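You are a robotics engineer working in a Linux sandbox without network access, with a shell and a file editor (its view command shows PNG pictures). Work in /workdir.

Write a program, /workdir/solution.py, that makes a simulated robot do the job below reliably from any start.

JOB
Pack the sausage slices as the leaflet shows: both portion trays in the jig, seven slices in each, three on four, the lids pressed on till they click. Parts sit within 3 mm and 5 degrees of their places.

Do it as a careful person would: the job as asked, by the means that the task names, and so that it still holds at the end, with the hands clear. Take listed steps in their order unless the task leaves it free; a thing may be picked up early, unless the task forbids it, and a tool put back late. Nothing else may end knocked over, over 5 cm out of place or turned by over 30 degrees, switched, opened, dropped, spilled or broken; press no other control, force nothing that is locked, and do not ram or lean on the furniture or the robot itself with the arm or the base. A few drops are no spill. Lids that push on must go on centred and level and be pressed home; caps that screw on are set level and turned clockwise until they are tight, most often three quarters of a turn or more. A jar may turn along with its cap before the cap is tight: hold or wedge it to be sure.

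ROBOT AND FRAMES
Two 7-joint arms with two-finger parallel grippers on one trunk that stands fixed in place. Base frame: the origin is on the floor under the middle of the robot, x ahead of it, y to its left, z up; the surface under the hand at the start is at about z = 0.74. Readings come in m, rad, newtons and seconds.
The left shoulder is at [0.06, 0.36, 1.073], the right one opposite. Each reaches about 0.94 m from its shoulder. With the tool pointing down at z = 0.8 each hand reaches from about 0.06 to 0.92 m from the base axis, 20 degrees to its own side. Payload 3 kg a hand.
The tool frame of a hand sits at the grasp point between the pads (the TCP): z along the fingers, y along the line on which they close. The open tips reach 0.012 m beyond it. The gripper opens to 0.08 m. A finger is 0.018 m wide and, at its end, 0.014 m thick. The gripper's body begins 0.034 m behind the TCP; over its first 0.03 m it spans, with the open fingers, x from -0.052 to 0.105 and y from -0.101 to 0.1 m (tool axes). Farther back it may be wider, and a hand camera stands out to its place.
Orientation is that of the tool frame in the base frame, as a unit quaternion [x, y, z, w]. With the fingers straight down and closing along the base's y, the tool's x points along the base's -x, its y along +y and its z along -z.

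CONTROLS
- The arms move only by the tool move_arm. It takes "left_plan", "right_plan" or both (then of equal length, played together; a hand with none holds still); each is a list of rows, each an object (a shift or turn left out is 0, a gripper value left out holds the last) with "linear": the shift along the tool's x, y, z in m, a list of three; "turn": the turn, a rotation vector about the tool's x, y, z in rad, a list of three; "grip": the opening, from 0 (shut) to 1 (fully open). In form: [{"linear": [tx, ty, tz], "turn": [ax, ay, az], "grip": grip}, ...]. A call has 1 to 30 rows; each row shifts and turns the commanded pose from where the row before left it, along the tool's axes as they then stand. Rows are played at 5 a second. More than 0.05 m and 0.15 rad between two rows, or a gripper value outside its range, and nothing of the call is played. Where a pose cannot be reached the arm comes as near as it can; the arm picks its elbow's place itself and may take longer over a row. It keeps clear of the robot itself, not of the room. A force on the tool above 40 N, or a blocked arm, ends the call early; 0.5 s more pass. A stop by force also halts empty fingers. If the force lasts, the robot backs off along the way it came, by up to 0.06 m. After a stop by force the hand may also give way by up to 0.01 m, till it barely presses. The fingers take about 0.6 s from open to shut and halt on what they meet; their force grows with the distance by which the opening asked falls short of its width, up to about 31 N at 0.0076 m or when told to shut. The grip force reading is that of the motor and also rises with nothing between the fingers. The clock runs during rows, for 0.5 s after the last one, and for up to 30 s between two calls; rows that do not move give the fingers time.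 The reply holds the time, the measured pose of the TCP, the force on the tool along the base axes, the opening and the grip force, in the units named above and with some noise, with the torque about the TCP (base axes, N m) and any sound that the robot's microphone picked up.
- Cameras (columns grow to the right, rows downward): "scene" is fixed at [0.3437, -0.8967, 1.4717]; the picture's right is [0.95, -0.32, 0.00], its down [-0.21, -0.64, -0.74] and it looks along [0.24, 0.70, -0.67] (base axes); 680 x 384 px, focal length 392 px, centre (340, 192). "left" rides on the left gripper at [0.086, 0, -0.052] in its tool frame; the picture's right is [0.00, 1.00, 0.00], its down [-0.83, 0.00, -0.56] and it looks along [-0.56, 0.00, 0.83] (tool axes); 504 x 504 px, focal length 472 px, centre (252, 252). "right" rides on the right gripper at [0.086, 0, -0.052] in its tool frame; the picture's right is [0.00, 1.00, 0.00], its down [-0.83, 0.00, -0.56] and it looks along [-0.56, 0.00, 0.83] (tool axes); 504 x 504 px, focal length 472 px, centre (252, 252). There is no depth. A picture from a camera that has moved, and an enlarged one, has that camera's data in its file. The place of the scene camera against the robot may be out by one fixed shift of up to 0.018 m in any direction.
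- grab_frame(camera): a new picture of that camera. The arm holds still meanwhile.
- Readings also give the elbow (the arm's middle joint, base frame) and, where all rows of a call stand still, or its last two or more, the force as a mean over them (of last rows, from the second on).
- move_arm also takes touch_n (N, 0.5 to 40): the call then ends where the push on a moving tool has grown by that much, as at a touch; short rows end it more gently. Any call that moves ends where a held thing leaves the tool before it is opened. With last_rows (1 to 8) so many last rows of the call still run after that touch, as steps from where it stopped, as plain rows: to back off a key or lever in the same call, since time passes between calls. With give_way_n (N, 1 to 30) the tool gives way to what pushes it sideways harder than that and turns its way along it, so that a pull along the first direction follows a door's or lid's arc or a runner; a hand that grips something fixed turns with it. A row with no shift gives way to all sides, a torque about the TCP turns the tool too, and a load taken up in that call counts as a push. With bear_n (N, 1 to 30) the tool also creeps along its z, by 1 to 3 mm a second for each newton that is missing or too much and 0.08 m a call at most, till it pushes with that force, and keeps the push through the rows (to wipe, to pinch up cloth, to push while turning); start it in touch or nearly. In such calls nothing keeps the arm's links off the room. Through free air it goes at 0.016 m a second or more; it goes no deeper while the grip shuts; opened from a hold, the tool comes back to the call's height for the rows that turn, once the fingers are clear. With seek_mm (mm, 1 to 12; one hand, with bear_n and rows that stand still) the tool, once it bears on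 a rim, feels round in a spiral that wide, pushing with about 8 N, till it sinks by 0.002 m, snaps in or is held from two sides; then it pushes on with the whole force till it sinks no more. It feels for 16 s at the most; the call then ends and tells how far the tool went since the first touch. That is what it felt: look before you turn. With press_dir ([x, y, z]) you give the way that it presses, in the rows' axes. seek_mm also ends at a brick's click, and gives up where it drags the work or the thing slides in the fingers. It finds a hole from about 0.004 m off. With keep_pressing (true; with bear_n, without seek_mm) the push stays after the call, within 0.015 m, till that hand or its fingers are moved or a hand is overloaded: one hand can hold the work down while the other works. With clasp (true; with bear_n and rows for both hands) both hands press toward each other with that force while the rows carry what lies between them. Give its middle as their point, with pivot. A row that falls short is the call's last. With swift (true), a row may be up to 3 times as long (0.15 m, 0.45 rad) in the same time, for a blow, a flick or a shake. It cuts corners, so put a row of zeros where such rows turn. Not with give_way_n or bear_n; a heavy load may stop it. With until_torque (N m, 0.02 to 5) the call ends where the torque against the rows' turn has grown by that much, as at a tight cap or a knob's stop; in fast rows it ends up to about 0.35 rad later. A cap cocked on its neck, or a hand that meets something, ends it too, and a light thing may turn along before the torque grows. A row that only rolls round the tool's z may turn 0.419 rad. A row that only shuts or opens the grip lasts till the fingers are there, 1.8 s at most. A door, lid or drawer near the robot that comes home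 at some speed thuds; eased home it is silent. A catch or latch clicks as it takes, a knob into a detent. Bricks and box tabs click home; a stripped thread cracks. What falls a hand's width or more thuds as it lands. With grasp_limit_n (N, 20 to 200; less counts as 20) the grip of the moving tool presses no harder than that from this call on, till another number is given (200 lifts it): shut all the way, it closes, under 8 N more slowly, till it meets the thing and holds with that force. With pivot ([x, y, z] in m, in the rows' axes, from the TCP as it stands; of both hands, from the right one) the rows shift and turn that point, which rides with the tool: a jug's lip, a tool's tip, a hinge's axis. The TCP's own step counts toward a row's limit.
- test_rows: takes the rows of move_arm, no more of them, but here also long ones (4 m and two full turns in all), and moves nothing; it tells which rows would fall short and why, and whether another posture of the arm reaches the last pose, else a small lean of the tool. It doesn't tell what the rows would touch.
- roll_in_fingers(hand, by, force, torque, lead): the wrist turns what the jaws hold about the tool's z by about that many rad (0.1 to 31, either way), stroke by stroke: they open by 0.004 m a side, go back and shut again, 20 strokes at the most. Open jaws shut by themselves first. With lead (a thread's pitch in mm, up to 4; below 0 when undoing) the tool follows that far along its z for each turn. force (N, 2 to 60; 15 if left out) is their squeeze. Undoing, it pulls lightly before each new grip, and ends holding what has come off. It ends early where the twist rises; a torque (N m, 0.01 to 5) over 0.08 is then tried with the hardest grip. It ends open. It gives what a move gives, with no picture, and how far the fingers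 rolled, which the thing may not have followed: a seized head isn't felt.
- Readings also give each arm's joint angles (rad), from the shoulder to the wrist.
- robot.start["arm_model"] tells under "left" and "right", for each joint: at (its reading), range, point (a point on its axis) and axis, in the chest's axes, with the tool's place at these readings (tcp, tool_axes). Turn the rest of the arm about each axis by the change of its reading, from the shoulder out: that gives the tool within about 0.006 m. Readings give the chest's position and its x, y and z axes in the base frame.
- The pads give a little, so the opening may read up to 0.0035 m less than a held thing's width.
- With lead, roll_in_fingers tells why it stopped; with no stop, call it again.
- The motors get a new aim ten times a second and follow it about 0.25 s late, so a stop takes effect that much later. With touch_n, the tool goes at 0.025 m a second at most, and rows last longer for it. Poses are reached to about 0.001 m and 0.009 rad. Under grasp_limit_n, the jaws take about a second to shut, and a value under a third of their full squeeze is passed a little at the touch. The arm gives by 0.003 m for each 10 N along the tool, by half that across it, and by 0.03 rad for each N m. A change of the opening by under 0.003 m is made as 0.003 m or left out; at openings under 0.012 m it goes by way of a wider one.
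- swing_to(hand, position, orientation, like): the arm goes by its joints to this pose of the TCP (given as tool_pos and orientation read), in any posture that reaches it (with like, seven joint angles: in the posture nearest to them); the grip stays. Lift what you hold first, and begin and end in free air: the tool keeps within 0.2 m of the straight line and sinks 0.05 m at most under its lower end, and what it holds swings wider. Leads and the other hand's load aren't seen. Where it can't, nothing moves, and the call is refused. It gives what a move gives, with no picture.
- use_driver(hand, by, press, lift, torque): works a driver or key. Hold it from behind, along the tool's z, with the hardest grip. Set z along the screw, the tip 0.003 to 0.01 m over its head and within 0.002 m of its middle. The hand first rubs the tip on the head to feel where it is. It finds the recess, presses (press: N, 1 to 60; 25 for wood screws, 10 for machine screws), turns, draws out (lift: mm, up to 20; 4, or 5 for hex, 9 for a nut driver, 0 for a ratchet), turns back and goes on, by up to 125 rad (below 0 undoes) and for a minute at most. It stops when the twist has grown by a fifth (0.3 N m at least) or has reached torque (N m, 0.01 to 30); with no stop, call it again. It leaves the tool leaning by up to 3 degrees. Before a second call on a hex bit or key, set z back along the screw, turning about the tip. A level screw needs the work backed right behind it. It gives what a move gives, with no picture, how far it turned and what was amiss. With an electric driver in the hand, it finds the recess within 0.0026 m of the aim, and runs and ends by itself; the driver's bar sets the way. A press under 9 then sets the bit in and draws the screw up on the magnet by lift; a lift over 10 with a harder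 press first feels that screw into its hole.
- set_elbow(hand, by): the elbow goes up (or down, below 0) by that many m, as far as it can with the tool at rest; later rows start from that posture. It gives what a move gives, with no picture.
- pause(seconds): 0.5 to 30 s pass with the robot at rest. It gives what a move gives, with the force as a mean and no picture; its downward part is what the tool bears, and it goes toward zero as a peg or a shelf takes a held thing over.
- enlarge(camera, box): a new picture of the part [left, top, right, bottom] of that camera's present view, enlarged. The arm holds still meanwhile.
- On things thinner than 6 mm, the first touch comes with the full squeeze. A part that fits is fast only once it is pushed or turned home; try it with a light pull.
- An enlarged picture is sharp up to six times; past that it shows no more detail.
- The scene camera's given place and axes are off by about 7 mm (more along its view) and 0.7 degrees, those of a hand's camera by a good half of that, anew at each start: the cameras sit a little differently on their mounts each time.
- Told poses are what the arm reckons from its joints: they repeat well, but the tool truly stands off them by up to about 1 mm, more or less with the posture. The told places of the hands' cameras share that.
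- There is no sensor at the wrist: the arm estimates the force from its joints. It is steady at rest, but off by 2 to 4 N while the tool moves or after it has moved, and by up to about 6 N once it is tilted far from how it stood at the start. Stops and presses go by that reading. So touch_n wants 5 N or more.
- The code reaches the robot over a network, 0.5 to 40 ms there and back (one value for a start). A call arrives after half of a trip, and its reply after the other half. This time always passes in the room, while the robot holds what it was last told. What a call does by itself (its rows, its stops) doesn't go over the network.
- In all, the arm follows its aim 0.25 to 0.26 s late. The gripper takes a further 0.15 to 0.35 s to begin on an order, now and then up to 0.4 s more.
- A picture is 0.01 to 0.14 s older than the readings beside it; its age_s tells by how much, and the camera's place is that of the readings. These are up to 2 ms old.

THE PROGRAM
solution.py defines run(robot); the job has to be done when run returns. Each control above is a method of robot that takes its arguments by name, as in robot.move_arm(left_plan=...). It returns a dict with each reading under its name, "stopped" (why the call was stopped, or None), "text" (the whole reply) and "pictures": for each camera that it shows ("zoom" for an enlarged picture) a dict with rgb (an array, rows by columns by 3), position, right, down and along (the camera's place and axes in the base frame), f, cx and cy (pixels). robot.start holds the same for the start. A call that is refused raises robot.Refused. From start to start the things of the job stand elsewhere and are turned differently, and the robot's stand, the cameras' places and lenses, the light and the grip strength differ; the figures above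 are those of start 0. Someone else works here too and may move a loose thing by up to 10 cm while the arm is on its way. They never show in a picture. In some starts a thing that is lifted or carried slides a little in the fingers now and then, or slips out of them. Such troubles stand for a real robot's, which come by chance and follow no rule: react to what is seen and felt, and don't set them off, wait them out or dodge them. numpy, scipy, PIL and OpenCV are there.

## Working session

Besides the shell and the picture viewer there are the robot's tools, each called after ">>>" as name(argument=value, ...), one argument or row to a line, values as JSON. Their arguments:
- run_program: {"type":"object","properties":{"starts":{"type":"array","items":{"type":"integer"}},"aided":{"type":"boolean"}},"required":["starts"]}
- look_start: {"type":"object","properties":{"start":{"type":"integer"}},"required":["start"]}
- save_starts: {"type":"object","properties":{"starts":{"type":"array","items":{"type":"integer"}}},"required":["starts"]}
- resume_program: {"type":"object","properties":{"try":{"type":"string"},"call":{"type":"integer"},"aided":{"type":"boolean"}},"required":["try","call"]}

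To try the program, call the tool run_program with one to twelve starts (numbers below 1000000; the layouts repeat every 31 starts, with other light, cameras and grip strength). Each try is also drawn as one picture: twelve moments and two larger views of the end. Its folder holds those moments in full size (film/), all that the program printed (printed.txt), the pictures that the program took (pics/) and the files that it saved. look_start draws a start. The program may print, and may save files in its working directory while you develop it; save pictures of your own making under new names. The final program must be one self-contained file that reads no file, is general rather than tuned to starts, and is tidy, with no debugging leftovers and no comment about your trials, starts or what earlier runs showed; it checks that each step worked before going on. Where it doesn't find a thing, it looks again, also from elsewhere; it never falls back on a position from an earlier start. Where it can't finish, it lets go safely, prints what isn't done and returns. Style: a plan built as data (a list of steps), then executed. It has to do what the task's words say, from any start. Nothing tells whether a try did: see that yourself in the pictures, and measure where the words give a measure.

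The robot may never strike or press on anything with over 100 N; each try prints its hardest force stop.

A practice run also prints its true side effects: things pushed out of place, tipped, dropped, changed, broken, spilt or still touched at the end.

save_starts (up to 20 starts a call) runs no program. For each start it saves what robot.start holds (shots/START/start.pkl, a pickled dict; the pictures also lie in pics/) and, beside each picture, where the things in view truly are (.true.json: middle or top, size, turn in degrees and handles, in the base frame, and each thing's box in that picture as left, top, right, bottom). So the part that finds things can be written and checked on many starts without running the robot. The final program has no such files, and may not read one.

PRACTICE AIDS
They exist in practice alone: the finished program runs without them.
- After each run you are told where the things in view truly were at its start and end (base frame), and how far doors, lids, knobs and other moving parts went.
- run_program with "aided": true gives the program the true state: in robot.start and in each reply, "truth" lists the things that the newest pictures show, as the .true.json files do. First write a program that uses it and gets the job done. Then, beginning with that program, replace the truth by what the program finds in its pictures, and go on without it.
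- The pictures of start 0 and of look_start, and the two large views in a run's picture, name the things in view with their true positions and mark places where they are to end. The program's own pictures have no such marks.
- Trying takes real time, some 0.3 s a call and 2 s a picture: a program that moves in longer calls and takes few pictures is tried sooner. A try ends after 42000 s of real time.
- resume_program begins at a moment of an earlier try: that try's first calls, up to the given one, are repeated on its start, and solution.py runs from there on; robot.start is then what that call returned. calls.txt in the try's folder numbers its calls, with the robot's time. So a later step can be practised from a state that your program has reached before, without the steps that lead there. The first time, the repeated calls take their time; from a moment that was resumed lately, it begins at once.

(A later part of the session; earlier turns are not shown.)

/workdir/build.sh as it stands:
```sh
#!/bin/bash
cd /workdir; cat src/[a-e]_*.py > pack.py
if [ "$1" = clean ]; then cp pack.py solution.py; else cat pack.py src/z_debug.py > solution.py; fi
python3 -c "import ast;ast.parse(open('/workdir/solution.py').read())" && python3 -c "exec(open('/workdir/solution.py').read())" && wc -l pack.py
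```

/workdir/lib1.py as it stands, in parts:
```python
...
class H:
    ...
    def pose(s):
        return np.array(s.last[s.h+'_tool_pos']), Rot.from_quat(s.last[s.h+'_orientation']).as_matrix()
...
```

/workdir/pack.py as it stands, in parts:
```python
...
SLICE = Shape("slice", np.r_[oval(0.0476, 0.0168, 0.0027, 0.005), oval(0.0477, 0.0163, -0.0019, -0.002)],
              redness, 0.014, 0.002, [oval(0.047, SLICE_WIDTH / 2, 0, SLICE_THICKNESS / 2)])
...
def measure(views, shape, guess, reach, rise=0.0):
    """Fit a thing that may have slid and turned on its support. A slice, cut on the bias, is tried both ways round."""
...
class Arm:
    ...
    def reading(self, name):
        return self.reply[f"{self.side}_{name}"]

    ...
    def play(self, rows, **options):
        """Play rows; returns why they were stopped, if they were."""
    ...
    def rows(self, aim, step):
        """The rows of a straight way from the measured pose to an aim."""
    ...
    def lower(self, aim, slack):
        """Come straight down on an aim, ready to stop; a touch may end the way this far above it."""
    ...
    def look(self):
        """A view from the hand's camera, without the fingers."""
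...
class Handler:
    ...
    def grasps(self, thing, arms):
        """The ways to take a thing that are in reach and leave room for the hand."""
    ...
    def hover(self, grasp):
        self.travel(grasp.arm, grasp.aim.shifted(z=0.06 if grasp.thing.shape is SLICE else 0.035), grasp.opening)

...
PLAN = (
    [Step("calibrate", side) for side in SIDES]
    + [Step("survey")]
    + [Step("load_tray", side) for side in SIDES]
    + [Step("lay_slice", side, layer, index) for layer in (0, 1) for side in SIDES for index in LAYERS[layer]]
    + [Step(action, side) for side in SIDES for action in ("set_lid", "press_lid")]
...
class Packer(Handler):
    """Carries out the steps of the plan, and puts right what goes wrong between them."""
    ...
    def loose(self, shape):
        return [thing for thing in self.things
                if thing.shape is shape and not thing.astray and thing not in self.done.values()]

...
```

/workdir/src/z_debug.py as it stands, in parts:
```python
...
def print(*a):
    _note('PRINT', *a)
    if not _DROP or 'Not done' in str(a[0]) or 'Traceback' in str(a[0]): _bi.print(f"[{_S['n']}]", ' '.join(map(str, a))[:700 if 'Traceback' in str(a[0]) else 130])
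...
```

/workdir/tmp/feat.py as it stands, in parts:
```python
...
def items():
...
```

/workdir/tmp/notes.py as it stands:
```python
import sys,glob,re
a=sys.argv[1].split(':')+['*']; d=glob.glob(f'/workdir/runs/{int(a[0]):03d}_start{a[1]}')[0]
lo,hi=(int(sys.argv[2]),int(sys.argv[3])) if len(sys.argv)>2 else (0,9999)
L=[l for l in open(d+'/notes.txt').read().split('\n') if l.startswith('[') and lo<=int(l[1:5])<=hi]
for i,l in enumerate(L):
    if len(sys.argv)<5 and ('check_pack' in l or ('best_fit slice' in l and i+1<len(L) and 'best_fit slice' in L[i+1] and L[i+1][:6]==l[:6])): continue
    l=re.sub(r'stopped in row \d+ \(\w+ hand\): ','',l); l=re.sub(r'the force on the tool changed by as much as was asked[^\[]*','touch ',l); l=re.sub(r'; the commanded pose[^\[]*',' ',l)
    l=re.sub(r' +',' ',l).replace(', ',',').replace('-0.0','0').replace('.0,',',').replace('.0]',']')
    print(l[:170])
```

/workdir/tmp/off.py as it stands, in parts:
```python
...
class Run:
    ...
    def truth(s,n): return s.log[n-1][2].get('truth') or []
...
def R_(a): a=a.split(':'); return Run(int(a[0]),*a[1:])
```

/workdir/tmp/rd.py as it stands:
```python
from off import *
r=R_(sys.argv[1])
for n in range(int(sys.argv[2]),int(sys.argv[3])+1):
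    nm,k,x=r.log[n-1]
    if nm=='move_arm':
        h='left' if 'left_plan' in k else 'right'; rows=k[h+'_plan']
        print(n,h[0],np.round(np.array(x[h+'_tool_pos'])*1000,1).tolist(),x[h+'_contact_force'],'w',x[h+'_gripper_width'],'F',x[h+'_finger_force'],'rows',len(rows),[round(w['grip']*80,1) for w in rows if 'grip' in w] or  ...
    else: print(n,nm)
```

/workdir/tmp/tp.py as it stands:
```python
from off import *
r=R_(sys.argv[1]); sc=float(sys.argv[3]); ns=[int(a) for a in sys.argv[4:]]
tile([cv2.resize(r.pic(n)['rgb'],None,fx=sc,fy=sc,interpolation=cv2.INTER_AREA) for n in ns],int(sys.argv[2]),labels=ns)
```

View /workdir/tmp/a.png

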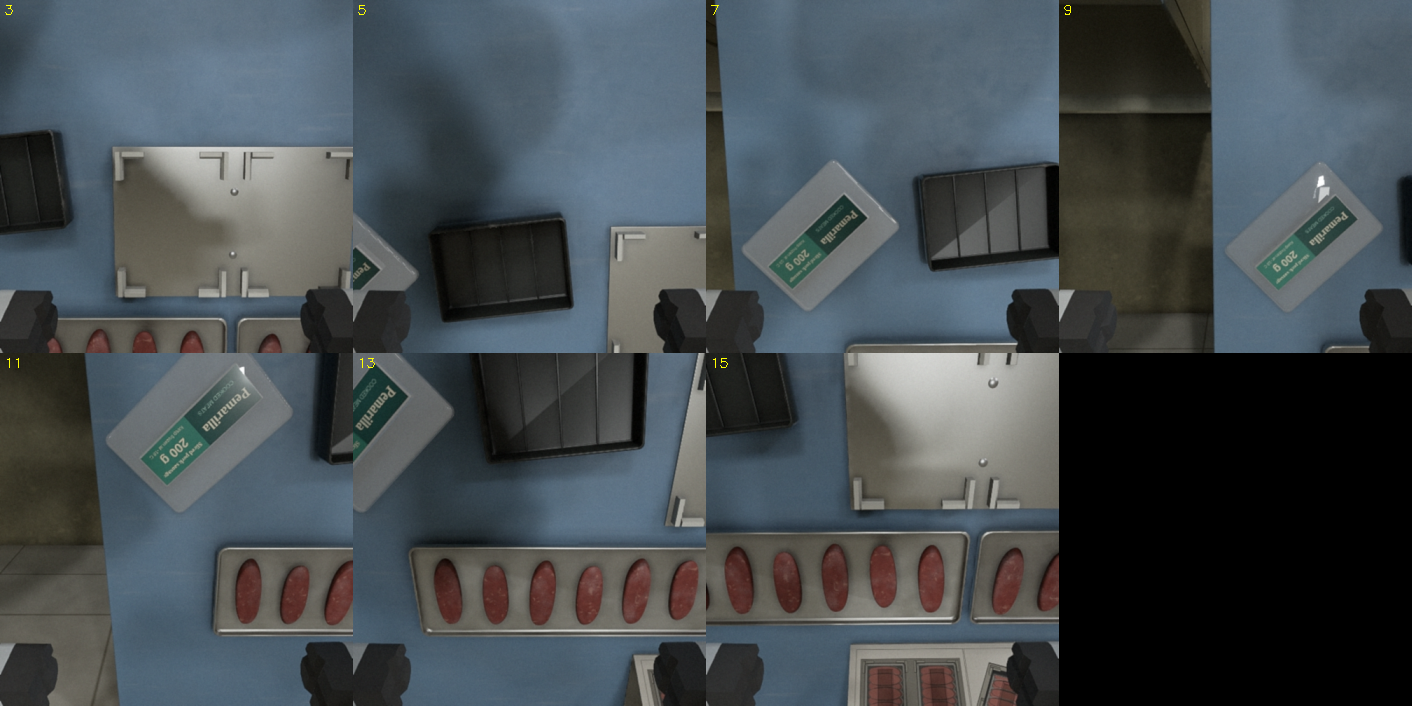

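```bash
cd /workdir/tmp && python3 rd.py 14:2 432 451; python3 - <<'E'
from off import *
r=R_('14:2'); print(r.log[448][2]['text'][:300]); print([l for l in r.log[448][2]['text'].split('\n') if 'heard' in l])
for a in ('12:0','13:1','13:3','14:2'):
    r=R_(a); out=[]
    for i,(nm,k,x) in enumerate(r.log):
        if nm=='move_arm' and 'grasp_limit_n' in k:
            h='left' if 'left_plan' in k else 'right'; g=k[h+'_plan'][0]['grip']*80
            if 20.5<g<31:
                y=r.log[i+1][2]; out.append(f"{g:.0f}:{x[h+'_gripper_width']*1000:.1f}/{x[h+'_finger_force']}>{y[h+'_gripper_width']*1000:.1f}/{y[h+'_finger_force']}")
    print(a,' '.join(out))
E
python3 tp.py 14:2 3 0.8 443 445 456
```

```text
432 grab_frame
433 r [827.0, -185.0, 818.2] [-1.2, 0.2, -0.6] w 0.042 F 0.1 rows 3   
434 r [826.7, -185.3, 758.3] [-0.9, 1.0, -0.6] w 0.042 F 0.0 rows 15  7.0 
435 r [826.7, -185.2, 758.2] [-1.1, 0.7, -0.6] w 0.0317 F 6.4 rows 1 [30.3]  
436 r [826.7, -185.2, 758.2] [-1.0, 0.8, -0.7] w 0.0317 F 6.1 rows 2   
437 r [827.1, -185.4, 802.2] [-0.3, -0.1, -1.7] w 0.0317 F 6.1 rows 5   
438 r [819.2, -305.9, 801.5] [-0.8, 1.3, -1.0] w 0.0317 F 6.0 rows 7   
439 r [819.3, -305.9, 759.9] [-0.4, -0.7, 0.0] w 0.0317 F 5.7 rows 11  7.0 
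440 r [819.4, -306.0, 759.9] [-1.1, 0.0, -0.6] w 0.0416 F 0.1 rows 1 [42.0]  
441 r [819.0, -305.9, 815.0] [-1.4, 0.5, -0.5] w 0.0416 F 0.2 rows 5   
442 r [819.9, -305.9, 818.0] [-1.4, 1.5, 0.2] w 0.0455 F 0.0 rows 3 [46.0]  
443 grab_frame
444 r [819.9, -305.9, 818.1] [-1.5, 1.5, 0.3] w 0.0455 F 0.2 rows 3 [46.0]  
445 grab_frame
446 r [819.1, -305.7, 759.0] [0.0, -1.1, 0.3] w 0.0455 F 0.0 rows 16  7.0 
447 r [820.2, -305.6, 758.2] [0.6, -1.7, -0.8] w 0.0455 F 0.0 rows 3   
448 r [820.2, -305.5, 758.2] [0.7, -1.6, -0.8] w 0.0315 F 8.4 rows 1 [30.3]  
449 r [820.2, -305.6, 758.2] [0.6, -1.6, -0.8] w 0.0266 F 20.8 rows 2   stopped in row 2 (right hand): the held thing left the tool; the comma
450 r [820.2, -305.3, 801.1] [-2.0, 0.2, 1.0] w 0.0301 F 0.2 rows 5   
451 r [611.8, -52.7, 802.1] [-0.5, 0.0, -0.1] w 0.0301 F 0.0 rows 16   
time_s: 759.6
left_tool_pos: [0.4183, 0.4792, 1.0292]
left_orientation: [-0.004, 1.0, -0.001, -0.001]
left_contact_force: [-0.1, 0.2, -1.1]
left_mean force: [-0.18, 0.17, -1.13]
left_moment: [0.25, 0.08, 0.13]
left_gripper_width: 0.0796
left_finger_force: 0.1
left_joint angles: [-0.051, -0.489, -0.2
[]
12:0 30:31.6/6.1>31.6/6.3 28:28.1/0.1>28.1/0.0 30:31.6/6.5>31.6/6.2 30:31.6/6.3>31.6/6.2 30:31.6/5.2>31.6/5.5 30:31.6/5.8>31.6/6.0 30:31.8/5.8>31.8/5.9 28:28.1/0.1>28.1/0.1 30:31.6/6.0>31.6/5.6 30:31.6/5.8>31.8/6.0 30:31.6/5.6>31.6/5.7 30:31.6/5.2>31.6/5.4 30:32.0/5.3>32.0/4.8 30:31.6/5.9>31.6/6.5 30:31.6/6.0>31.6/5.7 30:31.6/6.5>31.6/6.0 30:31.6/8.0>31.6/7.1 30:31.8/5.5>31.8/6.0 30:31.6/5.6>31.6/6.0
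13:1 28:28.0/0.1>28.0/0.0 30:31.9/4.2>31.9/4.8 28:28.0/0.0>28.0/0.0 30:31.9/5.8>31.9/5.3 28:28.0/0.0>28.0/0.0 30:31.9/3.6>31.9/3.7 28:27.7/0.1>27.7/0.0 30:31.4/5.8>31.4/5.6 30:31.6/5.5>31.6/6.0 30:31.9/4.1>31.9/4.1 28:27.7/0.1>27.7/0.0 30:31.4/6.0>31.4/6.0 30:31.9/4.1>31.9/4.1 30:31.9/3.9>32.2/4.4 30:31.9/4.7>31.9/4.1 30:31.9/3.8>31.9/4.0 30:31.6/5.0>31.6/5.1 30:31.6/4.8>31.6/5.3 30:31.9/3.7>31.9/3.8 30:31.9/4.4>31.9/4.3 30:31.6/5.5>31.6/5.9 30:31.9/3.7>31.9/4.0 30:31.6/5.3>31.6/5.5 30:31.4/6.0>31.4/5.8
13:3 30:31.6/6.5>31.6/6.8 30:31.6/7.2>31.6/7.4 30:31.6/7.2>31.6/6.9 30:31.3/6.8>31.3/7.0 30:31.6/7.1>31.6/6.3 30:31.9/5.4>31.9/5.8 28:27.9/0.0>27.9/0.1 30:31.9/5.4>31.9/5.0 30:31.6/6.6>31.6/7.1 30:31.6/7.0>31.6/7.0 30:31.9/5.1>31.9/4.9 30:31.3/11.0>31.6/6.4 30:31.6/7.2>31.6/7.1 30:31.3/7.5>31.3/6.8 30:31.6/6.5>31.6/7.2 30:31.6/7.0>31.6/6.3 30:31.6/6.4>31.6/7.1 30:31.6/6.9>31.6/7.1
14:2 30:31.5/6.0>31.5/5.8 30:30.8/6.2>30.8/5.8 30:31.7/5.8>31.7/5.3 28:27.9/0.2>27.9/0.0 30:31.7/6.0>31.7/5.7 30:31.7/6.0>31.7/6.5 30:31.7/6.0>31.7/6.0 30:31.2/7.6>31.2/7.8 30:31.7/5.1>31.7/5.2 30:31.7/6.0>31.7/5.8 30:31.2/7.8>31.2/7.9 28:28.6/0.0>28.6/0.1 30:31.7/5.8>31.7/6.1 30:31.5/6.9>31.5/6.9 28:28.6/0.1>28.6/0.1 30:31.7/6.4>31.7/6.1 30:31.5/8.4>26.6/20.8
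```

View /workdir/tmp/a.png

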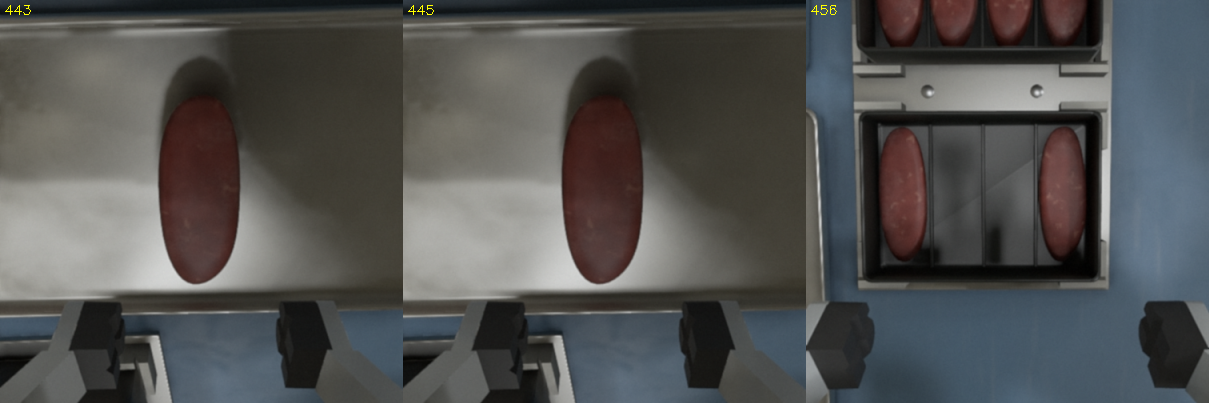

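```bash
cd /workdir/tmp && python3 - <<'E'
from off import *
r=R_('14:2')
keys=set()
for n in r.file:
    for t in r.truth(n): keys|=set(t)
print(keys)
for n in (445,456,458,460,462,466,474):
    print(n,[(t['centre'],t['yaw'],t['tilt'],t.get('size')) for t in r.truth(n) if abs(t['centre'][1]+.306)<.02 and t['centre'][0]>.78])
print(r.log[448][1], r.log[448][2]['stopped'], [r.log[i][2]['time_s'] for i in (432,433,434,435,445,446,447,448,449)])
for i,(nm,k,x) in enumerate(r.log):
    h=[l for l in x['text'].split('\n') if 'heard' in l]
    if h: print(i+1,h)
print(max((abs(np.array(x[s+'_contact_force'])).max(),i+1) for i,(nm,k,x) in enumerate(r.log) if nm=='move_arm' for s in ('left','right')))
print([(i+1,x[s+'_finger_force'],x[s+'_gripper_width']) for i,(nm,k,x) in enumerate(r.log) if nm=='move_arm' for s in ('left','right') if x[s+'_finger_force']>9 and x[s+'_gripper_width']>.006])
E
python3 notes.py 14:2 760 900 | grep -E "grasp|pinch|STOP|DRAG" | cut -c1-120 | head -30; ls ../runs/014_start2/film
```

```text
{'yaw', 'size', 'name', 'tilt', 'centre', 'foot_top_z'}
445 [([0.819, -0.306, 0.749], -3.0, 0, [0.096, 0.034, 0.01])]
456 [([0.819, -0.306, 0.749], -3.0, 0, [0.096, 0.034, 0.01])]
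458 [([0.819, -0.306, 0.749], -3.0, 0, [0.096, 0.034, 0.01])]
460 [([0.819, -0.306, 0.749], -3.0, 0, [0.096, 0.034, 0.01])]
462 [([0.819, -0.306, 0.749], -3.0, 0, [0.096, 0.034, 0.01])]
466 [([0.819, -0.306, 0.749], -3.0, 0, [0.096, 0.034, 0.01])]
474 [([0.819, -0.306, 0.749], -3.0, 0, [0.096, 0.034, 0.01])]
{'right_plan': [{}, {}]} stopped in row 2 (right hand): the held thing left the tool; the commanded pose is now the measured one [734.9, 738.4, 739.7, 740.6, 755.6, 756.7, 758.4, 759.6, 761.1]
(np.float64(6.4), 91)
[(449, 20.8, 0.0266)]
[ 760] DRAG [575,-52,754] [60,103.9,0] 0
[ 764] right STOP touch [575.1,-51.7,770.7] [-0.8,-0.2,1.9] 0.0141
[ 765] right STOP touch [594,-19.5,770.7] [-1.6,-4.1,2] 0.0136
[ 774] DRAG [576,-50,757] [113.1,113.1,0] 0
[ 778] right STOP touch [575.5,-49.3,770.7] [0.2,-1.2,1.2] 0.0136
[ 779] right STOP touch [608.8,-18.8,770.7] [-2.1,-2.5,0.2] 0.0134
[ 788] DRAG [572,-43,765] [5.2,-19.3,0] 0
[ 793] right STOP touch [571.8,-41.8,783.8] [0.8,-0.4,-0.1] 0.0141
[ 820] DRAG [691,-48,757] [-17.3,-10,0] 0
[ 824] right STOP touch [691.2,-47.5,770.5] [-1.2,-0.7,2.1] 0.0139
[ 877] DRAG [686,-51,756] [-60,103.9,0] 0
[ 881] right STOP touch [686.3,-51.1,770.5] [-1.2,0.1,0.4] 0.0141
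[ 882] right STOP touch [667.3,-18.7,770.8] [-0.7,-3.1,-1.6] 0.0136
[ 892] DRAG [685,-51,758] [-113.1,113.1,0] 0
[ 896] right STOP touch [685.1,-51.3,770.8] [-1.1,0.2,-0.9] 0.0141
[ 897] right STOP touch [650.9,-18.8,770.9] [-1.3,-4,-0.9] 0.0136
00_0s.png
01_57s.png
02_124s.png
03_199s.png
04_313s.png
05_495s.png
06_684s.png
07_893s.png
08_1104s.png
09_1372s.png
10_1709s.png
11_2019s.png
```

```bash
cd /workdir/tmp && python3 - <<'E'
import pickle,glob,numpy as np
for f in sorted(glob.glob('/workdir/runs/*/log.pkl')):
    L=pickle.load(open(f,'rb')); L=L[1] if isinstance(L,tuple) else L
    for i,e in enumerate(L):
        nm,k,x=e[:3]
        if nm=='move_arm' and x.get('stopped') and 'left the tool' in x['stopped'] and 'TEST' not in x['stopped']:
            h='left' if 'left_plan' in k else 'right'; print(f[14:24],i+1,x['stopped'][:30])
            for j in range(max(0,i-4),min(len(L),i+2)):
                n2,k2,y=L[j][:3]
                if n2=='move_arm' and h+'_plan' in k2: print('    ',j+1,y['time_s'],np.round(np.array(y[h+'_tool_pos'])*1000).tolist(),y[h+'_gripper_width'],y[h+'_finger_force'],len(k2[h+'_plan']),[round(w['grip']*80,1) for w in k2[h+'_plan'] if 'grip' in w],{a:b for a,b in k2.items() if 'plan' not in a})
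E
ls ../runs/00[2-8]*/ | head -40; sed -n 446,452p ../runs/014_start2/calls.txt | cut -c1-250
```

```text
../runs/002_start1/:
pics

../runs/003_start0/:
calls.txt
film
film.png
pics
printed.txt
solution.py

../runs/004_start0/:
calls.txt
film
film.png
log.pkl
pics
printed.txt
solution.py

../runs/005_start0/:
calls.txt
film
film.png
log.pkl
pics
printed.txt
solution.py

../runs/006_start0/:
calls.txt
film
film.png
log.pkl
pics
printed.txt
solution.py

../runs/007_start0/:
calls.txt
446 755.6 s move_arm
447 756.7 s move_arm
448 758.4 s move_arm
449 759.6 s move_arm
450 761.1 s move_arm
451 764.8 s move_arm
452 765.7 s move_armTraceback (most recent call last):
  File "<stdin>", line 5, in <module>
KeyError: slice(None, 3, None)
```

```bash
cd /workdir/tmp && python3 - <<'E'
import pickle,glob,numpy as np
for f in sorted(glob.glob('/workdir/runs/*/log.pkl')):
    L=pickle.load(open(f,'rb'))
    if not isinstance(L,tuple): print(f,type(L),len(L),list(L[0])[:6] if len(L) else ''); continue
    L=L[1]
    for i,e in enumerate(L):
        nm,k,x=e[:3]
        if nm=='move_arm' and x.get('stopped') and 'left the tool' in x['stopped'] and 'TEST' not in x['stopped']:
            h='left' if 'left_plan' in k else 'right'; print(f[14:24],i+1,x['stopped'][:30])
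            for j in range(max(0,i-4),min(len(L),i+2)):
                n2,k2,y=L[j][:3]
                if n2=='move_arm' and h+'_plan' in k2: print('    ',j+1,y['time_s'],np.round(np.array(y[h+'_tool_pos'])*1000).tolist(),y[h+'_gripper_width'],y[h+'_finger_force'],len(k2[h+'_plan']),[round(w['grip']*80,1) for w in k2[h+'_plan'] if 'grip' in w],{a:b for a,b in k2.items() if 'plan' not in a})
E
cut -c1-170 ../runs/00[4-7]*/printed.txt | grep -iE "width|grip|force" | head -40
```

```text
/workdir/runs/004_start0/log.pkl <class 'list'> 32 ['tag', 'pic', 'pos', 'q', 'truth', 'keys']
/workdir/runs/005_start0/log.pkl <class 'list'> 38 ['tag', 'pic', 'pos', 'q', 'truth', 'w']
/workdir/runs/006_start0/log.pkl <class 'list'> 23 ['tag', 'pic', 'pos', 'q', 'truth', 'w']
/workdir/runs/007_start0/log.pkl <class 'list'> 7 ['tag', 'pic', 'pos', 'q', 'truth', 'w']
009_start1 292 stopped in row 13 (left hand):
     288 413.6 [827.0, 317.0, 759.0] 0.0459 0.1 3 [] {}
     289 414.9 [827.0, 317.0, 758.0] 0.0316 5.1 1 [30.3] {'grasp_limit_n': 20}
     290 415.8 [827.0, 317.0, 758.0] 0.0316 5.2 2 [] {}
     291 417.3 [827.0, 317.0, 806.0] 0.0316 5.9 5 [] {}
     292 420.5 [666.0, -20.0, 800.0] 0.03 0.0 16 [] {}
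010_start2 326 stopped in row 2 (left hand): 
     322 450.3 [808.0, 233.0, 758.0] 0.0455 0.1 3 [] {}
     323 451.4 [809.0, 232.0, 759.0] 0.0455 0.2 3 [] {}
     324 452.5 [809.0, 232.0, 759.0] 0.0455 0.0 3 [] {}
     325 454.0 [809.0, 232.0, 759.0] 0.031 13.2 1 [30.3] {'grasp_limit_n': 20}
     326 454.8 [809.0, 232.0, 759.0] 0.0299 0.0 2 [] {}
     327 456.0 [809.0, 232.0, 759.0] 0.0282 6.5 1 [26.8] {'grasp_limit_n': 20}
010_start3 222 stopped in row 7 (right hand):
     218 314.0 [764.0, -203.0, 760.0] 0.0459 0.0 3 [] {}
     219 315.6 [764.0, -203.0, 760.0] 0.0316 6.8 1 [30.3] {'grasp_limit_n': 20}
     220 316.5 [764.0, -203.0, 760.0] 0.0316 6.6 2 [] {}
     221 318.0 [764.0, -203.0, 804.0] 0.0316 7.0 5 [] {}
     222 319.8 [667.0, -140.0, 804.0] 0.0291 0.1 16 [] {}
     223 320.9 [666.0, -139.0, 804.0] 0.0391 0.0 1 [39.1] {'grasp_limit_n': 20}
010_start4 367 stopped in row 4 (right hand):
     363 517.6 [771.0, -298.0, 760.0] 0.0456 0.0 3 [] {}
     364 518.7 [770.0, -297.0, 760.0] 0.0456 0.0 3 [] {}
     365 519.8 [770.0, -297.0, 760.0] 0.0319 6.2 1 [30.3] {'grasp_limit_n': 20}
     366 520.8 [770.0, -297.0, 760.0] 0.0319 5.0 2 [] {}
     367 522.1 [770.0, -297.0, 805.0] 0.03 0.0 5 [] {}
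     368 523.2 [770.0, -297.0, 805.0] 0.0402 0.0 1 [40.0] {'grasp_limit_n': 20}
011_start0 129 stopped in row 3 (right hand):
     125 794.2 [540.0, -544.0, 765.0] 0.0617 0.1 3 [] {}
     126 795.8 [540.0, -544.0, 765.0] 0.0408 5.2 1 [39.3] {'grasp_limit_n': 20}
     127 796.7 [540.0, -544.0, 765.0] 0.0403 3.9 2 [] {}
     128 798.5 [540.0, -544.0, 830.0] 0.0403 3.8 6 [] {}
     129 799.5 [549.0, -475.0, 830.0] 0.0391 0.0 16 [] {}
014_start2 449 stopped in row 2 (right hand):
     446 755.6 [819.0, -306.0, 759.0] 0.0455 0.0 16 [] {'touch_n': 7.0}
     447 756.7 [820.0, -306.0, 758.0] 0.0455 0.0 3 [] {}
     448 758.4 [820.0, -306.0, 758.0] 0.0315 8.4 1 [30.3] {'grasp_limit_n': 20}
     449 759.6 [820.0, -306.0, 758.0] 0.0266 20.8 2 [] {}
     450 761.1 [820.0, -305.0, 801.0] 0.0301 0.2 5 [] {}
   TEXT ["stopped in row 13 (right hand): the force on the tool changed by as much as was asked; the commanded pose now lies on the row's line, as far along as the tool g
   STOP stopped in row 13 (right hand): the force on the tool changed by as much as was asked; the commanded pose now lies on the row's line, as far along as the tool got
  grip 0 0.0031 30.4
   TEXT ["stopped in row 11 (right hand): the force on the tool changed by as much as was asked; the commanded pose now lies on the row's line, as far along as the tool g
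   STOP stopped in row 11 (right hand): the force on the tool changed by as much as was asked; the commanded pose now lies on the row's line, as far along as the tool got
  grip 0.02 0.0201 0.1
  grip 0 0.024 30.8
   TEXT ["stopped in row 5 (right hand): the force on the tool changed by as much as was asked; the commanded pose now lies on the row's line, as far along as the tool go
   STOP stopped in row 5 (right hand): the force on the tool changed by as much as was asked; the commanded pose now lies on the row's line, as far along as the tool got
  grip 0.039 0.0388 0.0
   TEXT ["stopped in row 2 (right hand): the force on the tool changed by as much as was asked; the commanded pose now lies on the row's line, as far along as the tool go
   STOP stopped in row 2 (right hand): the force on the tool changed by as much as was asked; the commanded pose now lies on the row's line, as far along as the tool got
  grip 0 0.0277 25.2
   TEXT ["stopped in row 4 (right hand): the force on the tool changed by as much as was asked; the commanded pose now lies on the row's line, as far along as the tool go
   STOP stopped in row 4 (right hand): the force on the tool changed by as much as was asked; the commanded pose now lies on the row's line, as far along as the tool got
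  grip 0.039 0.0386 0.2
   TEXT ["stopped in row 4 (right hand): the force on the tool changed by as much as was asked; the commanded pose now lies on the row's line, as far along as the tool go
   STOP stopped in row 4 (right hand): the force on the tool changed by as much as was asked; the commanded pose now lies on the row's line, as far along as the tool got
  grip 0 0.023 27.2
   TEXT ["stopped in row 3 (right hand): the force on the tool changed by as much as was asked; the commanded pose now lies on the row's line, as far along as the tool go
   STOP stopped in row 3 (right hand): the force on the tool changed by as much as was asked; the commanded pose now lies on the row's line, as far along as the tool got
  grip 0.039 0.0388 0.4
  grip 0 0.025 26.6
   TEXT ["stopped in row 5 (right hand): the force on the tool changed by as much as was asked; the commanded pose now lies on the row's line, as far along as the tool go
   STOP stopped in row 5 (right hand): the force on the tool changed by as much as was asked; the commanded pose now lies on the row's line, as far along as the tool got
  grip 0.039 0.0389 0.1
  grip 0 0.026 27.6
   TEXT ["stopped in row 4 (right hand): the force on the tool changed by as much as was asked; the commanded pose now lies on the row's line, as far along as the tool go
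   STOP stopped in row 4 (right hand): the force on the tool changed by as much as was asked; the commanded pose now lies on the row's line, as far along as the tool got
  grip 0.039 0.0384 0.1
  grip 0 0.0231 30.8
   TEXT ["stopped in row 4 (right hand): the force on the tool changed by as much as was asked; the commanded pose now lies on the row's line, as far along as the tool go
   STOP stopped in row 4 (right hand): the force on the tool changed by as much as was asked; the commanded pose now lies on the row's line, as far along as the tool got
  grip 0.039 0.0388 0.0
  grip 0 0.0243 27.0
   TEXT ["stopped in row 5 (right hand): the force on the tool changed by as much as was asked; the commanded pose now lies on the row's line, as far along as the tool go
   STOP stopped in row 5 (right hand): the force on the tool changed by as much as was asked; the commanded pose now lies on the row's line, as far along as the tool got
  grip 0.039 0.0391 0.0
  grip 0 0.0362 31.5
   TEXT ["stopped in row 12 (right hand): the force on the tool changed by as much as was asked; the commanded pose now lies on the row's line, as far along as the tool g
```

```bash
cd /workdir && cat pack.py > solution.py && cat >> solution.py <<'E'

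import pickle
def run(robot):
    P = Packer(robot)
    for step in PLAN[:3]: getattr(P, step.action)(step)
    arm = P.arms['right']; out = {}
    S = sorted(P.loose(SLICE), key=lambda t: t.pose.p[1])[1:6]
    for mode, thing in zip('BCAD', S):
        g = min(P.grasps(thing, [arm]), key=lambda g: g.cost); P.hover(g)
        thing.pose = measure([arm.look()], SLICE, thing.pose, 0.01).pose
        g = min(P.grasps(thing, [arm]), key=lambda g: g.cost); arm.lower(g.aim, 0.002)
        lim = 20 if mode in 'AD' else 200; R = out[mode] = []
        def go(rows):
            t = arm.reply['time_s']; s = arm.play(rows, grasp_limit_n=lim) if rows[0] else arm.play(rows)
            return (round(arm.reply['time_s'] - t, 1), round(arm.reading('gripper_width') * 1000, 1), arm.reading('finger_force'), bool(s))
        for i in range(70):
            ws = (30.3,) if mode in 'AB' else (37, 33.6, 30.3)
            R.append([go([{'grip': w / 80} for w in ws]), go([{}, {}])])
            go([{'grip': 46 / 80}])
        pickle.dump(out, open('grips.pkl', 'wb'))
E
```

```text
(no output)
```

>>> run_program(
  starts=[2],
  aided=true,
)

```text
start 2: the program ran to its end; ended at 1131 s after 938 calls; force stops 0; side effects: sp slice broken; sp slice broken; sp slice broken; picture: runs/015_start2/film.png
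truly, at the start (base frame, m): portion tray middle [0.601, 0.135, 0.756], turned -97.0 degrees; frozen sausage slice middle [0.814, 0.293, 0.749], turned -1.0 degrees; frozen sausage slice middle [0.809, 0.232, 0.749], turned 177.0 degrees; frozen sausage slice middle [0.818, 0.171, 0.749], turned 4.0 degrees; frozen sausage slice middle [0.818, 0.11, 0.749], turned -177.0 degrees; frozen sausage slice middle [0.817, 0.049, 0.749], turned 4.0 degrees; frozen sausage slice middle [0.822, -0.012, 0.749], turned 177.0 degrees; frozen sausage slice middle [0.822, -0.073, 0.749], turned -3.0 degrees; portion tray middle [0.639, -0.364, 0.756], turned -88.0 degrees; frozen sausage slice middle [0.827, -0.186, 0.749], turned 2.0 degrees; frozen sausage slice middle [0.821, -0.247, 0.749], turned -178.0 degrees; frozen sausage slice middle [0.82, -0.308, 0.749], turned -3.0 degrees; frozen sausage slice middle [0.825, -0.369, 0.749], turned 177.0 degrees; frozen sausage slice middle [0.818, -0.43, 0.749], turned -6.0 degrees; frozen sausage slice middle [0.82, -0.491, 0.749], turned 178.0 degrees; tray lid middle [0.574, 0.346, 0.751], turned 28.0 degrees
truly, at the end (base frame, m): portion tray middle [0.601, 0.135, 0.756], turned -97.0 degrees; frozen sausage slice middle [0.814, 0.293, 0.749], turned -1.0 degrees; frozen sausage slice middle [0.809, 0.232, 0.749], turned 177.0 degrees; frozen sausage slice middle [0.818, 0.171, 0.749], turned 4.0 degrees; frozen sausage slice middle [0.818, 0.11, 0.749], turned -177.0 degrees; frozen sausage slice middle [0.817, 0.049, 0.749], turned 4.0 degrees; frozen sausage slice middle [0.822, -0.012, 0.749], turned 177.0 degrees; frozen sausage slice middle [0.822, -0.073, 0.749], turned -3.0 degrees; portion tray middle [0.639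, -0.364, 0.756], turned -88.0 degrees; frozen sausage slice middle [0.827, -0.186, 0.749], turned 2.0 degrees; frozen sausage slice middle [0.821, -0.247, 0.749], turned -178.0 degrees; frozen sausage slice middle [0.82, -0.308, 0.749], turned -3.0 degrees; frozen sausage slice middle [0.825, -0.369, 0.749], turned 177.0 degrees; frozen sausage slice middle [0.818, -0.43, 0.749], turned -6.0 degrees; frozen sausage slice middle [0.811, -0.552, 0.749], turned 0.0 degrees; tray lid middle [0.574, 0.346, 0.751], turned 28.0 degrees
```

```bash
cd /workdir && ./build.sh && python3 - <<'E'
import pickle
for m,R in pickle.load(open('/workdir/runs/015_start2/grips.pkl','rb')).items():
    print(m,' '.join(f"{a[0]}:{a[1]}/{a[2]:.0f}{'!'*a[3]}>{b[1]}/{b[2]:.0f}{'!'*b[3]}" for a,b in R))
E
```

```text
1190 pack.py
B 1.1:31.7/6>31.7/6 1.1:31.2/8>31.2/7 1.1:31.7/5>31.7/4 2.0:27.1/24!>30.1/0 1.1:30.1/0>30.1/0 1.1:30.1/0>30.1/0 0.9:30.1/0>30.1/0 1.1:30.1/0>30.1/0 1.1:30.1/0>30.1/0 0.9:30.1/0>30.1/0 1.1:30.1/0>30.1/0 1.1:30.1/0>30.1/0 1.1:30.1/0>30.1/0 1.2:30.1/0>30.1/0 1.1:30.1/0>30.1/0 1.1:30.1/0>30.1/0 1.3:30.1/0>30.1/0 0.9:30.1/0>30.1/0 0.9:30.1/0>30.1/0 0.9:30.1/0>30.1/0 1.1:30.1/0>30.1/0 1.5:30.1/0>30.1/0 1.1:30.1/0>30.1/0 0.9:30.1/0>30.1/0 0.9:30.1/0>30.1/0 0.9:30.1/0>30.1/0 1.1:30.1/0>30.1/0 1.1:30.1/0>30.1/0 1.1:30.1/0>30.1/0 0.9:30.1/0>30.1/0 1.1:30.1/0>30.1/0 0.9:30.1/0>30.1/0 1.1:30.1/0>30.1/0 1.1:30.1/0>30.1/0 0.9:30.1/0>30.1/0 1.1:30.1/0>30.1/0 1.1:30.1/0>30.1/0 1.1:30.1/0>30.1/0 1.1:30.1/0>30.1/0 0.9:30.1/0>30.1/0 0.9:30.1/0>30.1/0 1.1:30.1/0>30.1/0 1.1:30.1/0>30.1/0 0.9:30.1/0>30.1/0 0.9:30.1/0>30.1/0 0.9:30.1/0>30.1/0 0.9:30.1/0>30.1/0 1.1:30.1/0>30.1/0 1.1:30.1/0>30.1/0 1.1:30.1/0>30.1/0 0.9:30.1/0>30.1/0 0.9:30.1/0>30.1/0 1.1:30.1/0>30.1/0 1.1:30.1/0>30.1/0 1.1:30.1/0>30.1/0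 1.1:30.1/0>30.1/0 1.2:30.1/0>30.1/0 1.1:30.1/0>30.1/0 1.1:30.1/0>30.1/0 0.9:30.1/0>30.1/0 1.1:30.1/0>30.1/0 0.9:30.1/0>30.1/0 1.1:30.1/0>30.1/0 0.9:30.1/0>30.1/0 1.1:30.1/0>30.1/0 1.1:30.1/0>30.1/0 0.9:30.1/0>30.1/0 1.1:30.1/0>30.1/0 1.1:30.1/0>30.1/0 1.1:30.1/0>30.1/0
C 1.3:31.7/5>31.7/5 1.7:31.5/7>31.5/7 1.3:31.5/7>31.5/7 1.5:31.5/6>31.5/6 1.3:30.8/12>29.9/0! 1.5:30.1/1>30.1/1 1.5:30.4/1>30.4/1 6.3:30.6/1>30.6/0 6.1:30.8/1>30.8/0 6.3:30.8/0>30.8/0 6.1:30.8/0>30.8/0 6.3:30.8/0>30.8/0 1.5:30.8/0>30.8/0 1.5:30.8/0>30.8/0 1.5:30.8/0>30.8/0 1.5:30.8/0>30.8/0 1.3:30.8/0>30.8/0 1.5:30.8/0>30.8/0 1.3:30.8/0>30.8/0 1.3:30.8/0>30.8/0 1.3:30.8/0>30.8/0 1.4:30.8/0>30.8/0 1.6:30.8/0>30.8/0 1.5:30.8/0>30.8/0 1.3:30.8/0>30.8/0 1.3:30.8/0>30.8/0 1.5:30.8/0>30.8/0 1.3:30.8/0>30.8/0 1.5:30.8/0>30.8/0 1.3:30.8/0>30.8/0 1.3:30.8/0>30.8/0 1.3:30.8/0>30.8/0 1.5:30.8/0>30.8/0 1.5:30.8/0>30.8/0 1.5:30.8/0>30.8/0 1.5:30.8/0>30.8/0 1.5:30.8/0>30.8/0 1.3:30.8/0>30.8/0 1.5:30.8/0>30.8/0 1.3:30.8/0>30.8/0 1.5:30.8/0>30.8/0 1.6:30.8/0>30.8/0 1.5:30.8/0>30.8/0 1.5:30.8/0>30.8/0 1.5:30.8/0>30.8/0 1.5:30.8/0>30.8/0 1.3:30.8/0>30.8/0 1.5:30.8/0>30.8/0 1.3:30.8/0>30.8/0 1.3:30.8/0>30.8/0 1.3:30.8/0>30.8/0 1.5:30.8/0>30.8/0 1.5:30.8/0>30.8/0 1.5:30.8/0>30.8/0 1.5:30.8/0>30.8/0 1.5:30.8/0>30.8/0 1.5:30.8/0>30.8/0 1.5:30.8/0>30.8/0 1.5:30.8/0>30.8/0 1.7:30.8/0>30.8/0 1.3:30.8/0>30.8/0 1.6:30.8/0>30.8/0 1.6:30.8/0>30.8/0 1.5:30.8/0>30.8/0 1.5:30.8/0>30.8/0 1.5:30.8/0>30.8/0 1.5:30.8/0>30.8/0 1.5:30.8/0>30.8/0 1.3:30.8/0>30.8/0 1.3:30.8/0>30.8/0
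A 1.7:31.5/7>31.5/6 1.8:31.5/6>31.5/6 1.2:31.9/4>31.9/5 1.4:31.5/6>31.5/6 1.3:31.9/5>31.9/5 1.5:31.5/6>31.5/7 1.5:31.7/6>31.7/6 2.0:31.5/6>31.5/6 1.3:31.9/5>31.9/4 1.5:31.5/6>31.5/6 1.5:31.9/5>31.9/5 1.3:31.5/6>31.5/6 2.1:31.5/6>31.5/6 1.5:31.9/5>31.9/5 1.5:31.5/6>31.5/6 1.3:31.9/5>31.9/5 1.3:31.5/7>31.5/6 1.3:31.9/4>31.9/4 1.5:31.5/6>31.5/6 1.5:31.9/4>31.9/5 1.3:31.5/7>31.5/6 1.5:31.2/7>31.2/7 1.5:31.7/5>31.7/5 1.2:31.5/6>31.5/7 1.5:31.2/6>31.2/7 1.3:31.7/4>31.7/5 1.5:31.5/7>31.5/7 1.7:31.5/6>31.5/6 1.8:31.5/6>31.5/6 1.5:31.9/4>31.9/5 1.3:31.5/6>31.5/7 2.2:31.5/6>31.5/6 1.4:31.9/5>31.9/5 1.2:31.7/6>31.7/5 1.4:31.5/6>31.5/6 1.7:31.5/6>31.5/6 2.0:31.5/6>31.5/6 1.7:31.5/6>31.7/6 2.0:31.5/6>31.5/6 1.3:31.5/6>31.7/6 2.2:31.5/6>31.5/6 1.5:31.9/5>31.9/4 1.5:31.2/7>31.2/7 1.3:31.7/5>31.7/5 1.3:31.7/5>31.7/5 1.3:31.2/8>31.2/7 1.5:31.2/7>31.2/8 1.3:31.7/5>31.7/5 1.3:31.5/6>31.5/6 1.3:31.5/5>31.5/6 1.3:31.9/5>31.9/5 1.3:31.5/6>31.5/6 1.3:31.7/6>31.7/6 1.4:31.2/12>31.5/7 1.5:31.2/7>31.2/7 1.6:31.7/5>31.7/5 1.3:31.5/6>31.5/7 1.7:31.5/6>31.5/6 2.1:31.5/6>31.5/6 1.3:31.9/4>31.9/5 1.3:31.5/6>31.5/6 1.5:31.9/5>31.9/4 1.5:31.5/6>31.5/6 1.4:31.7/6>31.7/6 1.3:31.2/8>31.2/7 1.5:31.7/6>31.7/5 1.5:31.0/14>27.5/25! 1.3:30.1/0>30.1/0 1.3:30.1/0>30.1/0 1.3:30.1/0>30.1/0
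D 1.5:31.5/7>31.5/7 1.7:31.5/6>31.5/7 1.7:31.5/7>31.5/6 1.7:30.8/12>28.8/28! 1.5:30.1/0>30.1/0 1.7:30.1/0>30.1/0 1.7:30.1/1>30.1/0 1.7:30.1/0>30.1/0 1.7:30.1/0>30.1/0 1.5:30.6/0>30.6/0 1.5:30.6/0>30.6/0 1.3:30.1/1>30.1/0 1.5:30.1/0>30.1/0 1.5:30.1/0>30.1/0 1.5:30.1/0>30.1/0 1.7:30.1/0>30.1/0 1.5:30.8/0>30.8/0 1.5:30.8/0>30.8/0 1.3:30.8/0>30.8/0 1.5:30.8/0>30.8/0 1.6:30.1/0>30.1/0 1.7:30.1/0>30.1/0 1.5:30.1/0>30.1/0 1.5:30.1/0>30.1/0 1.7:30.1/0>30.1/0 1.5:30.1/0>30.1/0 1.5:30.6/0>30.6/0 1.3:30.1/0>30.1/1 1.5:30.1/0>30.1/1 1.7:30.1/0>30.1/0 1.6:30.6/0>30.6/0 1.5:30.1/0>30.1/0 1.5:30.1/0>30.1/0 1.7:30.1/0>30.1/0 1.5:30.1/0>30.1/0 1.5:30.8/0>30.8/0 1.5:30.8/0>30.8/0 1.3:30.4/0>30.4/0 1.5:30.4/0>30.4/0 1.5:30.4/0>30.4/0 1.5:30.4/0>30.4/0 1.5:30.4/0>30.4/0 1.6:30.4/0>30.4/0 1.5:30.4/0>30.4/0 1.7:30.4/0>30.4/0 1.5:30.1/0>30.1/1 1.7:30.1/0>30.1/0 1.7:30.8/0>30.8/0 1.3:30.8/0>30.8/0 1.3:30.8/0>30.8/0 1.5:30.8/0>30.8/0 1.3:30.8/0>30.8/0 1.3:30.8/0>30.8/0 1.5:30.8/0>30.8/0 1.5:30.8/0>30.8/0 1.5:30.4/0>30.4/0 1.7:30.4/0>30.4/0 1.7:30.4/0>30.4/0 1.5:30.4/0>30.4/0 1.7:30.4/0>30.4/0 1.5:30.8/0>30.8/0 1.5:30.8/0>30.8/0 1.5:30.4/0>30.4/0 1.5:30.4/0>30.4/0 1.5:30.4/0>30.4/0 1.5:30.4/0>30.4/0 1.5:30.4/0>30.4/0 1.7:30.4/0>30.4/0 1.7:30.4/0>30.4/0 1.7:30.4/0>30.4/0
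```

```bash
cd /workdir && cat pack.py > solution.py && cat >> solution.py <<'E'

import pickle
def run(robot):
    P = Packer(robot)
    for step in PLAN[:3]: getattr(P, step.action)(step)
    out = []
    S = sorted(P.loose(SLICE), key=lambda t: t.pose.p[1])[1:]
    MODES = [(30.3, 'move', 200), (31.9, 'only', 200), (28.8, 'move', 200), (31.1, 'only', 200), (31.9, 'only', 20), (30.3, 'only', 200)]
    for k, thing in enumerate(S[:12]):
        w, style, lim = MODES[k % 6]
        g = min(P.grasps(thing, P.arms.values()), key=lambda g: g.cost); arm = g.arm; P.hover(g)
        thing.pose = measure([arm.look()], SLICE, thing.pose, 0.01).pose
        g = min(P.grasps(thing, [arm]), key=lambda g: g.cost); arm.lower(g.aim, 0.002)
        R = []; out.append((MODES[k % 6], R))
        def go(rows):
            t = arm.reply['time_s']; s = arm.play(rows, grasp_limit_n=lim) if rows[0] else arm.play(rows)
            return (round(arm.reply['time_s'] - t, 1), round(arm.reading('gripper_width') * 1000, 1), arm.reading('finger_force'), bool(s))
        for i in range(40):
            row = {'grip': w / 80}
            if style == 'move': row['linear'] = [0.0002 * (-1) ** i, 0, 0]
            R.append([go([row]), go([{}])] + ([go([{}])] if style == 'move' else []))
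            go([{'grip': 42 / 80}])
            if any(r[3] for r in R[-1]): break
        pickle.dump(out, open('grips.pkl', 'wb'))
E
cat > tmp/gr.py <<'E'
import pickle,glob,sys
from collections import Counter
for f in sorted(glob.glob(f'/workdir/runs/{int(sys.argv[1]):03d}_*/grips.pkl')):
    print(f)
    for m,R in pickle.load(open(f,'rb')):
        fmt=lambda r:'>'.join(f"{a[0]}s {a[1]}/{a[2]:.0f}{'!'*a[3]}" for a in r)
        F=sorted(r[-1][2] for r in R); med=F[len(F)//2]
        odd=[(i,fmt(r)) for i,r in enumerate(R) if any(a[3] for a in r) or max(a[2] for a in r[-2:])>med+3.5]
        print(' ',m,len(R),'F',F[0],med,F[-1],'w',dict(sorted(Counter(r[-1][1] for r in R).items())),'first',fmt(R[0]),'ODD',odd[:5])
E
```

```text
(no output)
```

>>> run_program(
  starts=[2,3],
  aided=true,
)

```text
start 2: the program ran to its end; ended at 1125 s after 1074 calls; force stops 0; side effects: sp slice broken; sp slice broken; sp slice broken; sp slice broken; picture: runs/016_start2/film.png
truly, at the start (base frame, m): portion tray middle [0.601, 0.135, 0.756], turned -97.0 degrees; frozen sausage slice middle [0.814, 0.293, 0.749], turned -1.0 degrees; frozen sausage slice middle [0.809, 0.232, 0.749], turned 177.0 degrees; frozen sausage slice middle [0.818, 0.171, 0.749], turned 4.0 degrees; frozen sausage slice middle [0.818, 0.11, 0.749], turned -177.0 degrees; frozen sausage slice middle [0.817, 0.049, 0.749], turned 4.0 degrees; frozen sausage slice middle [0.822, -0.012, 0.749], turned 177.0 degrees; frozen sausage slice middle [0.822, -0.073, 0.749], turned -3.0 degrees; portion tray middle [0.639, -0.364, 0.756], turned -88.0 degrees; frozen sausage slice middle [0.827, -0.186, 0.749], turned 2.0 degrees; frozen sausage slice middle [0.821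, -0.247, 0.749], turned -178.0 degrees; frozen sausage slice middle [0.82, -0.308, 0.749], turned -3.0 degrees; frozen sausage slice middle [0.825, -0.369, 0.749], turned 177.0 degrees; frozen sausage slice middle [0.818, -0.43, 0.749], turned -6.0 degrees; frozen sausage slice middle [0.82, -0.491, 0.749], turned 178.0 degrees; tray lid middle [0.574, 0.346, 0.751], turned 28.0 degrees
truly, at the end (base frame, m): portion tray middle [0.601, 0.135, 0.756], turned -97.0 degrees; frozen sausage slice middle [0.814, 0.293, 0.749], turned -1.0 degrees; frozen sausage slice middle [0.809, 0.231, 0.749], turned 177.0 degrees; frozen sausage slice middle [0.818, 0.171, 0.749], turned 4.0 degrees; frozen sausage slice middle [0.818, 0.11, 0.749], turned -177.0 degrees; portion tray middle [0.639, -0.364, 0.756], turned -88.0 degrees; frozen sausage slice middle [0.826, -0.186, 0.749], turned 2.0 degrees; frozen sausage slice middle [0.821, -0.247, 0.749], turned -178.0 degrees; frozen sausage slice middle [0.82, -0.308, 0.749], turned -3.0 degrees; frozen sausage slice middle [0.825, -0.369, 0.749], turned 177.0 degrees; frozen sausage slice middle [0.818, -0.43, 0.749], turned -6.0 degrees; frozen sausage slice middle [0.82, -0.491, 0.749], turned 178.0 degrees; frozen sausage slice middle [0.811, -0.552, 0.749], turned 0.0 degrees; tray lid middle [0.574, 0.346, 0.751], turned 28.0 degrees; tray lid middle [0.575, -0.572, 0.751], turned -179.0 degrees; slice sheet middle [0.816, 0.11, 0.746], turned -89.0 degrees

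start 3: the program ran to its end; ended at 1300 s after 1200 calls; force stops 0; side effects: none; picture: runs/016_start3/film.png
truly, at the start (base frame, m): portion tray middle [0.505, 0.132, 0.756], turned -96.0 degrees; frozen sausage slice middle [0.775, 0.304, 0.749], turned -3.0 degrees; frozen sausage slice middle [0.768, 0.244, 0.749], turned 175.0 degrees; frozen sausage slice middle [0.775, 0.182, 0.749], turned 2.0 degrees; frozen sausage slice middle [0.773, 0.122, 0.749], turned -179.0 degrees; frozen sausage slice middle [0.77, 0.06, 0.749], turned 3.0 degrees; frozen sausage slice middle [0.774, -0.001, 0.749], turned 175.0 degrees; frozen sausage slice middle [0.772, -0.062, 0.749], turned -5.0 degrees; portion tray middle [0.542, -0.369, 0.756], turned -87.0 degrees; frozen sausage slice middle [0.763, -0.203, 0.749], turned 6.0 degrees; frozen sausage slice middle [0.762, -0.264, 0.749], turned -174.0 degrees; frozen sausage slice middle [0.765, -0.325, 0.749], turned 1.0 degrees; frozen sausage slice middle [0.774, -0.386, 0.749], turned -179.0 degrees; frozen sausage slice middle [0.772, -0.447, 0.749], turned -2.0 degrees; frozen sausage slice middle [0.777, -0.508, 0.749], turned -178.0 degrees; frozen sausage slice middle [0.773, -0.569, 0.749], turned 4.0 degrees
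truly, at the end (base frame, m): portion tray middle [0.505, 0.132, 0.756], turned -96.0 degrees; frozen sausage slice middle [0.775, 0.304, 0.749], turned -3.0 degrees; frozen sausage slice middle [0.768, 0.244, 0.749], turned 175.0 degrees; frozen sausage slice middle [0.775, 0.183, 0.749], turned 2.0 degrees; frozen sausage slice middle [0.772, -0.061, 0.749], turned -5.0 degrees; portion tray middle [0.542, -0.369, 0.756], turned -87.0 degrees; frozen sausage slice middle [0.762, -0.203, 0.749], turned 6.0 degrees; frozen sausage slice middle [0.762, -0.264, 0.749], turned -175.0 degrees; frozen sausage slice middle [0.765, -0.325, 0.749], turned 1.0 degrees; frozen sausage slice middle [0.775, -0.386, 0.749], turned -179.0 degrees; frozen sausage slice middle [0.772, -0.447, 0.749], turned -2.0 degrees; frozen sausage slice middle [0.778, -0.508, 0.749], turned -178.0 degrees; frozen sausage slice middle [0.773, -0.569, 0.749], turned 4.0 degrees; tray lid middle [0.472, 0.324, 0.751], turned -31.0 degrees; tray lid middle [0.556, -0.597, 0.751], turned -51.0 degrees; slice sheet middle [0.771, 0.121, 0.746], turned -91.0 degrees
```

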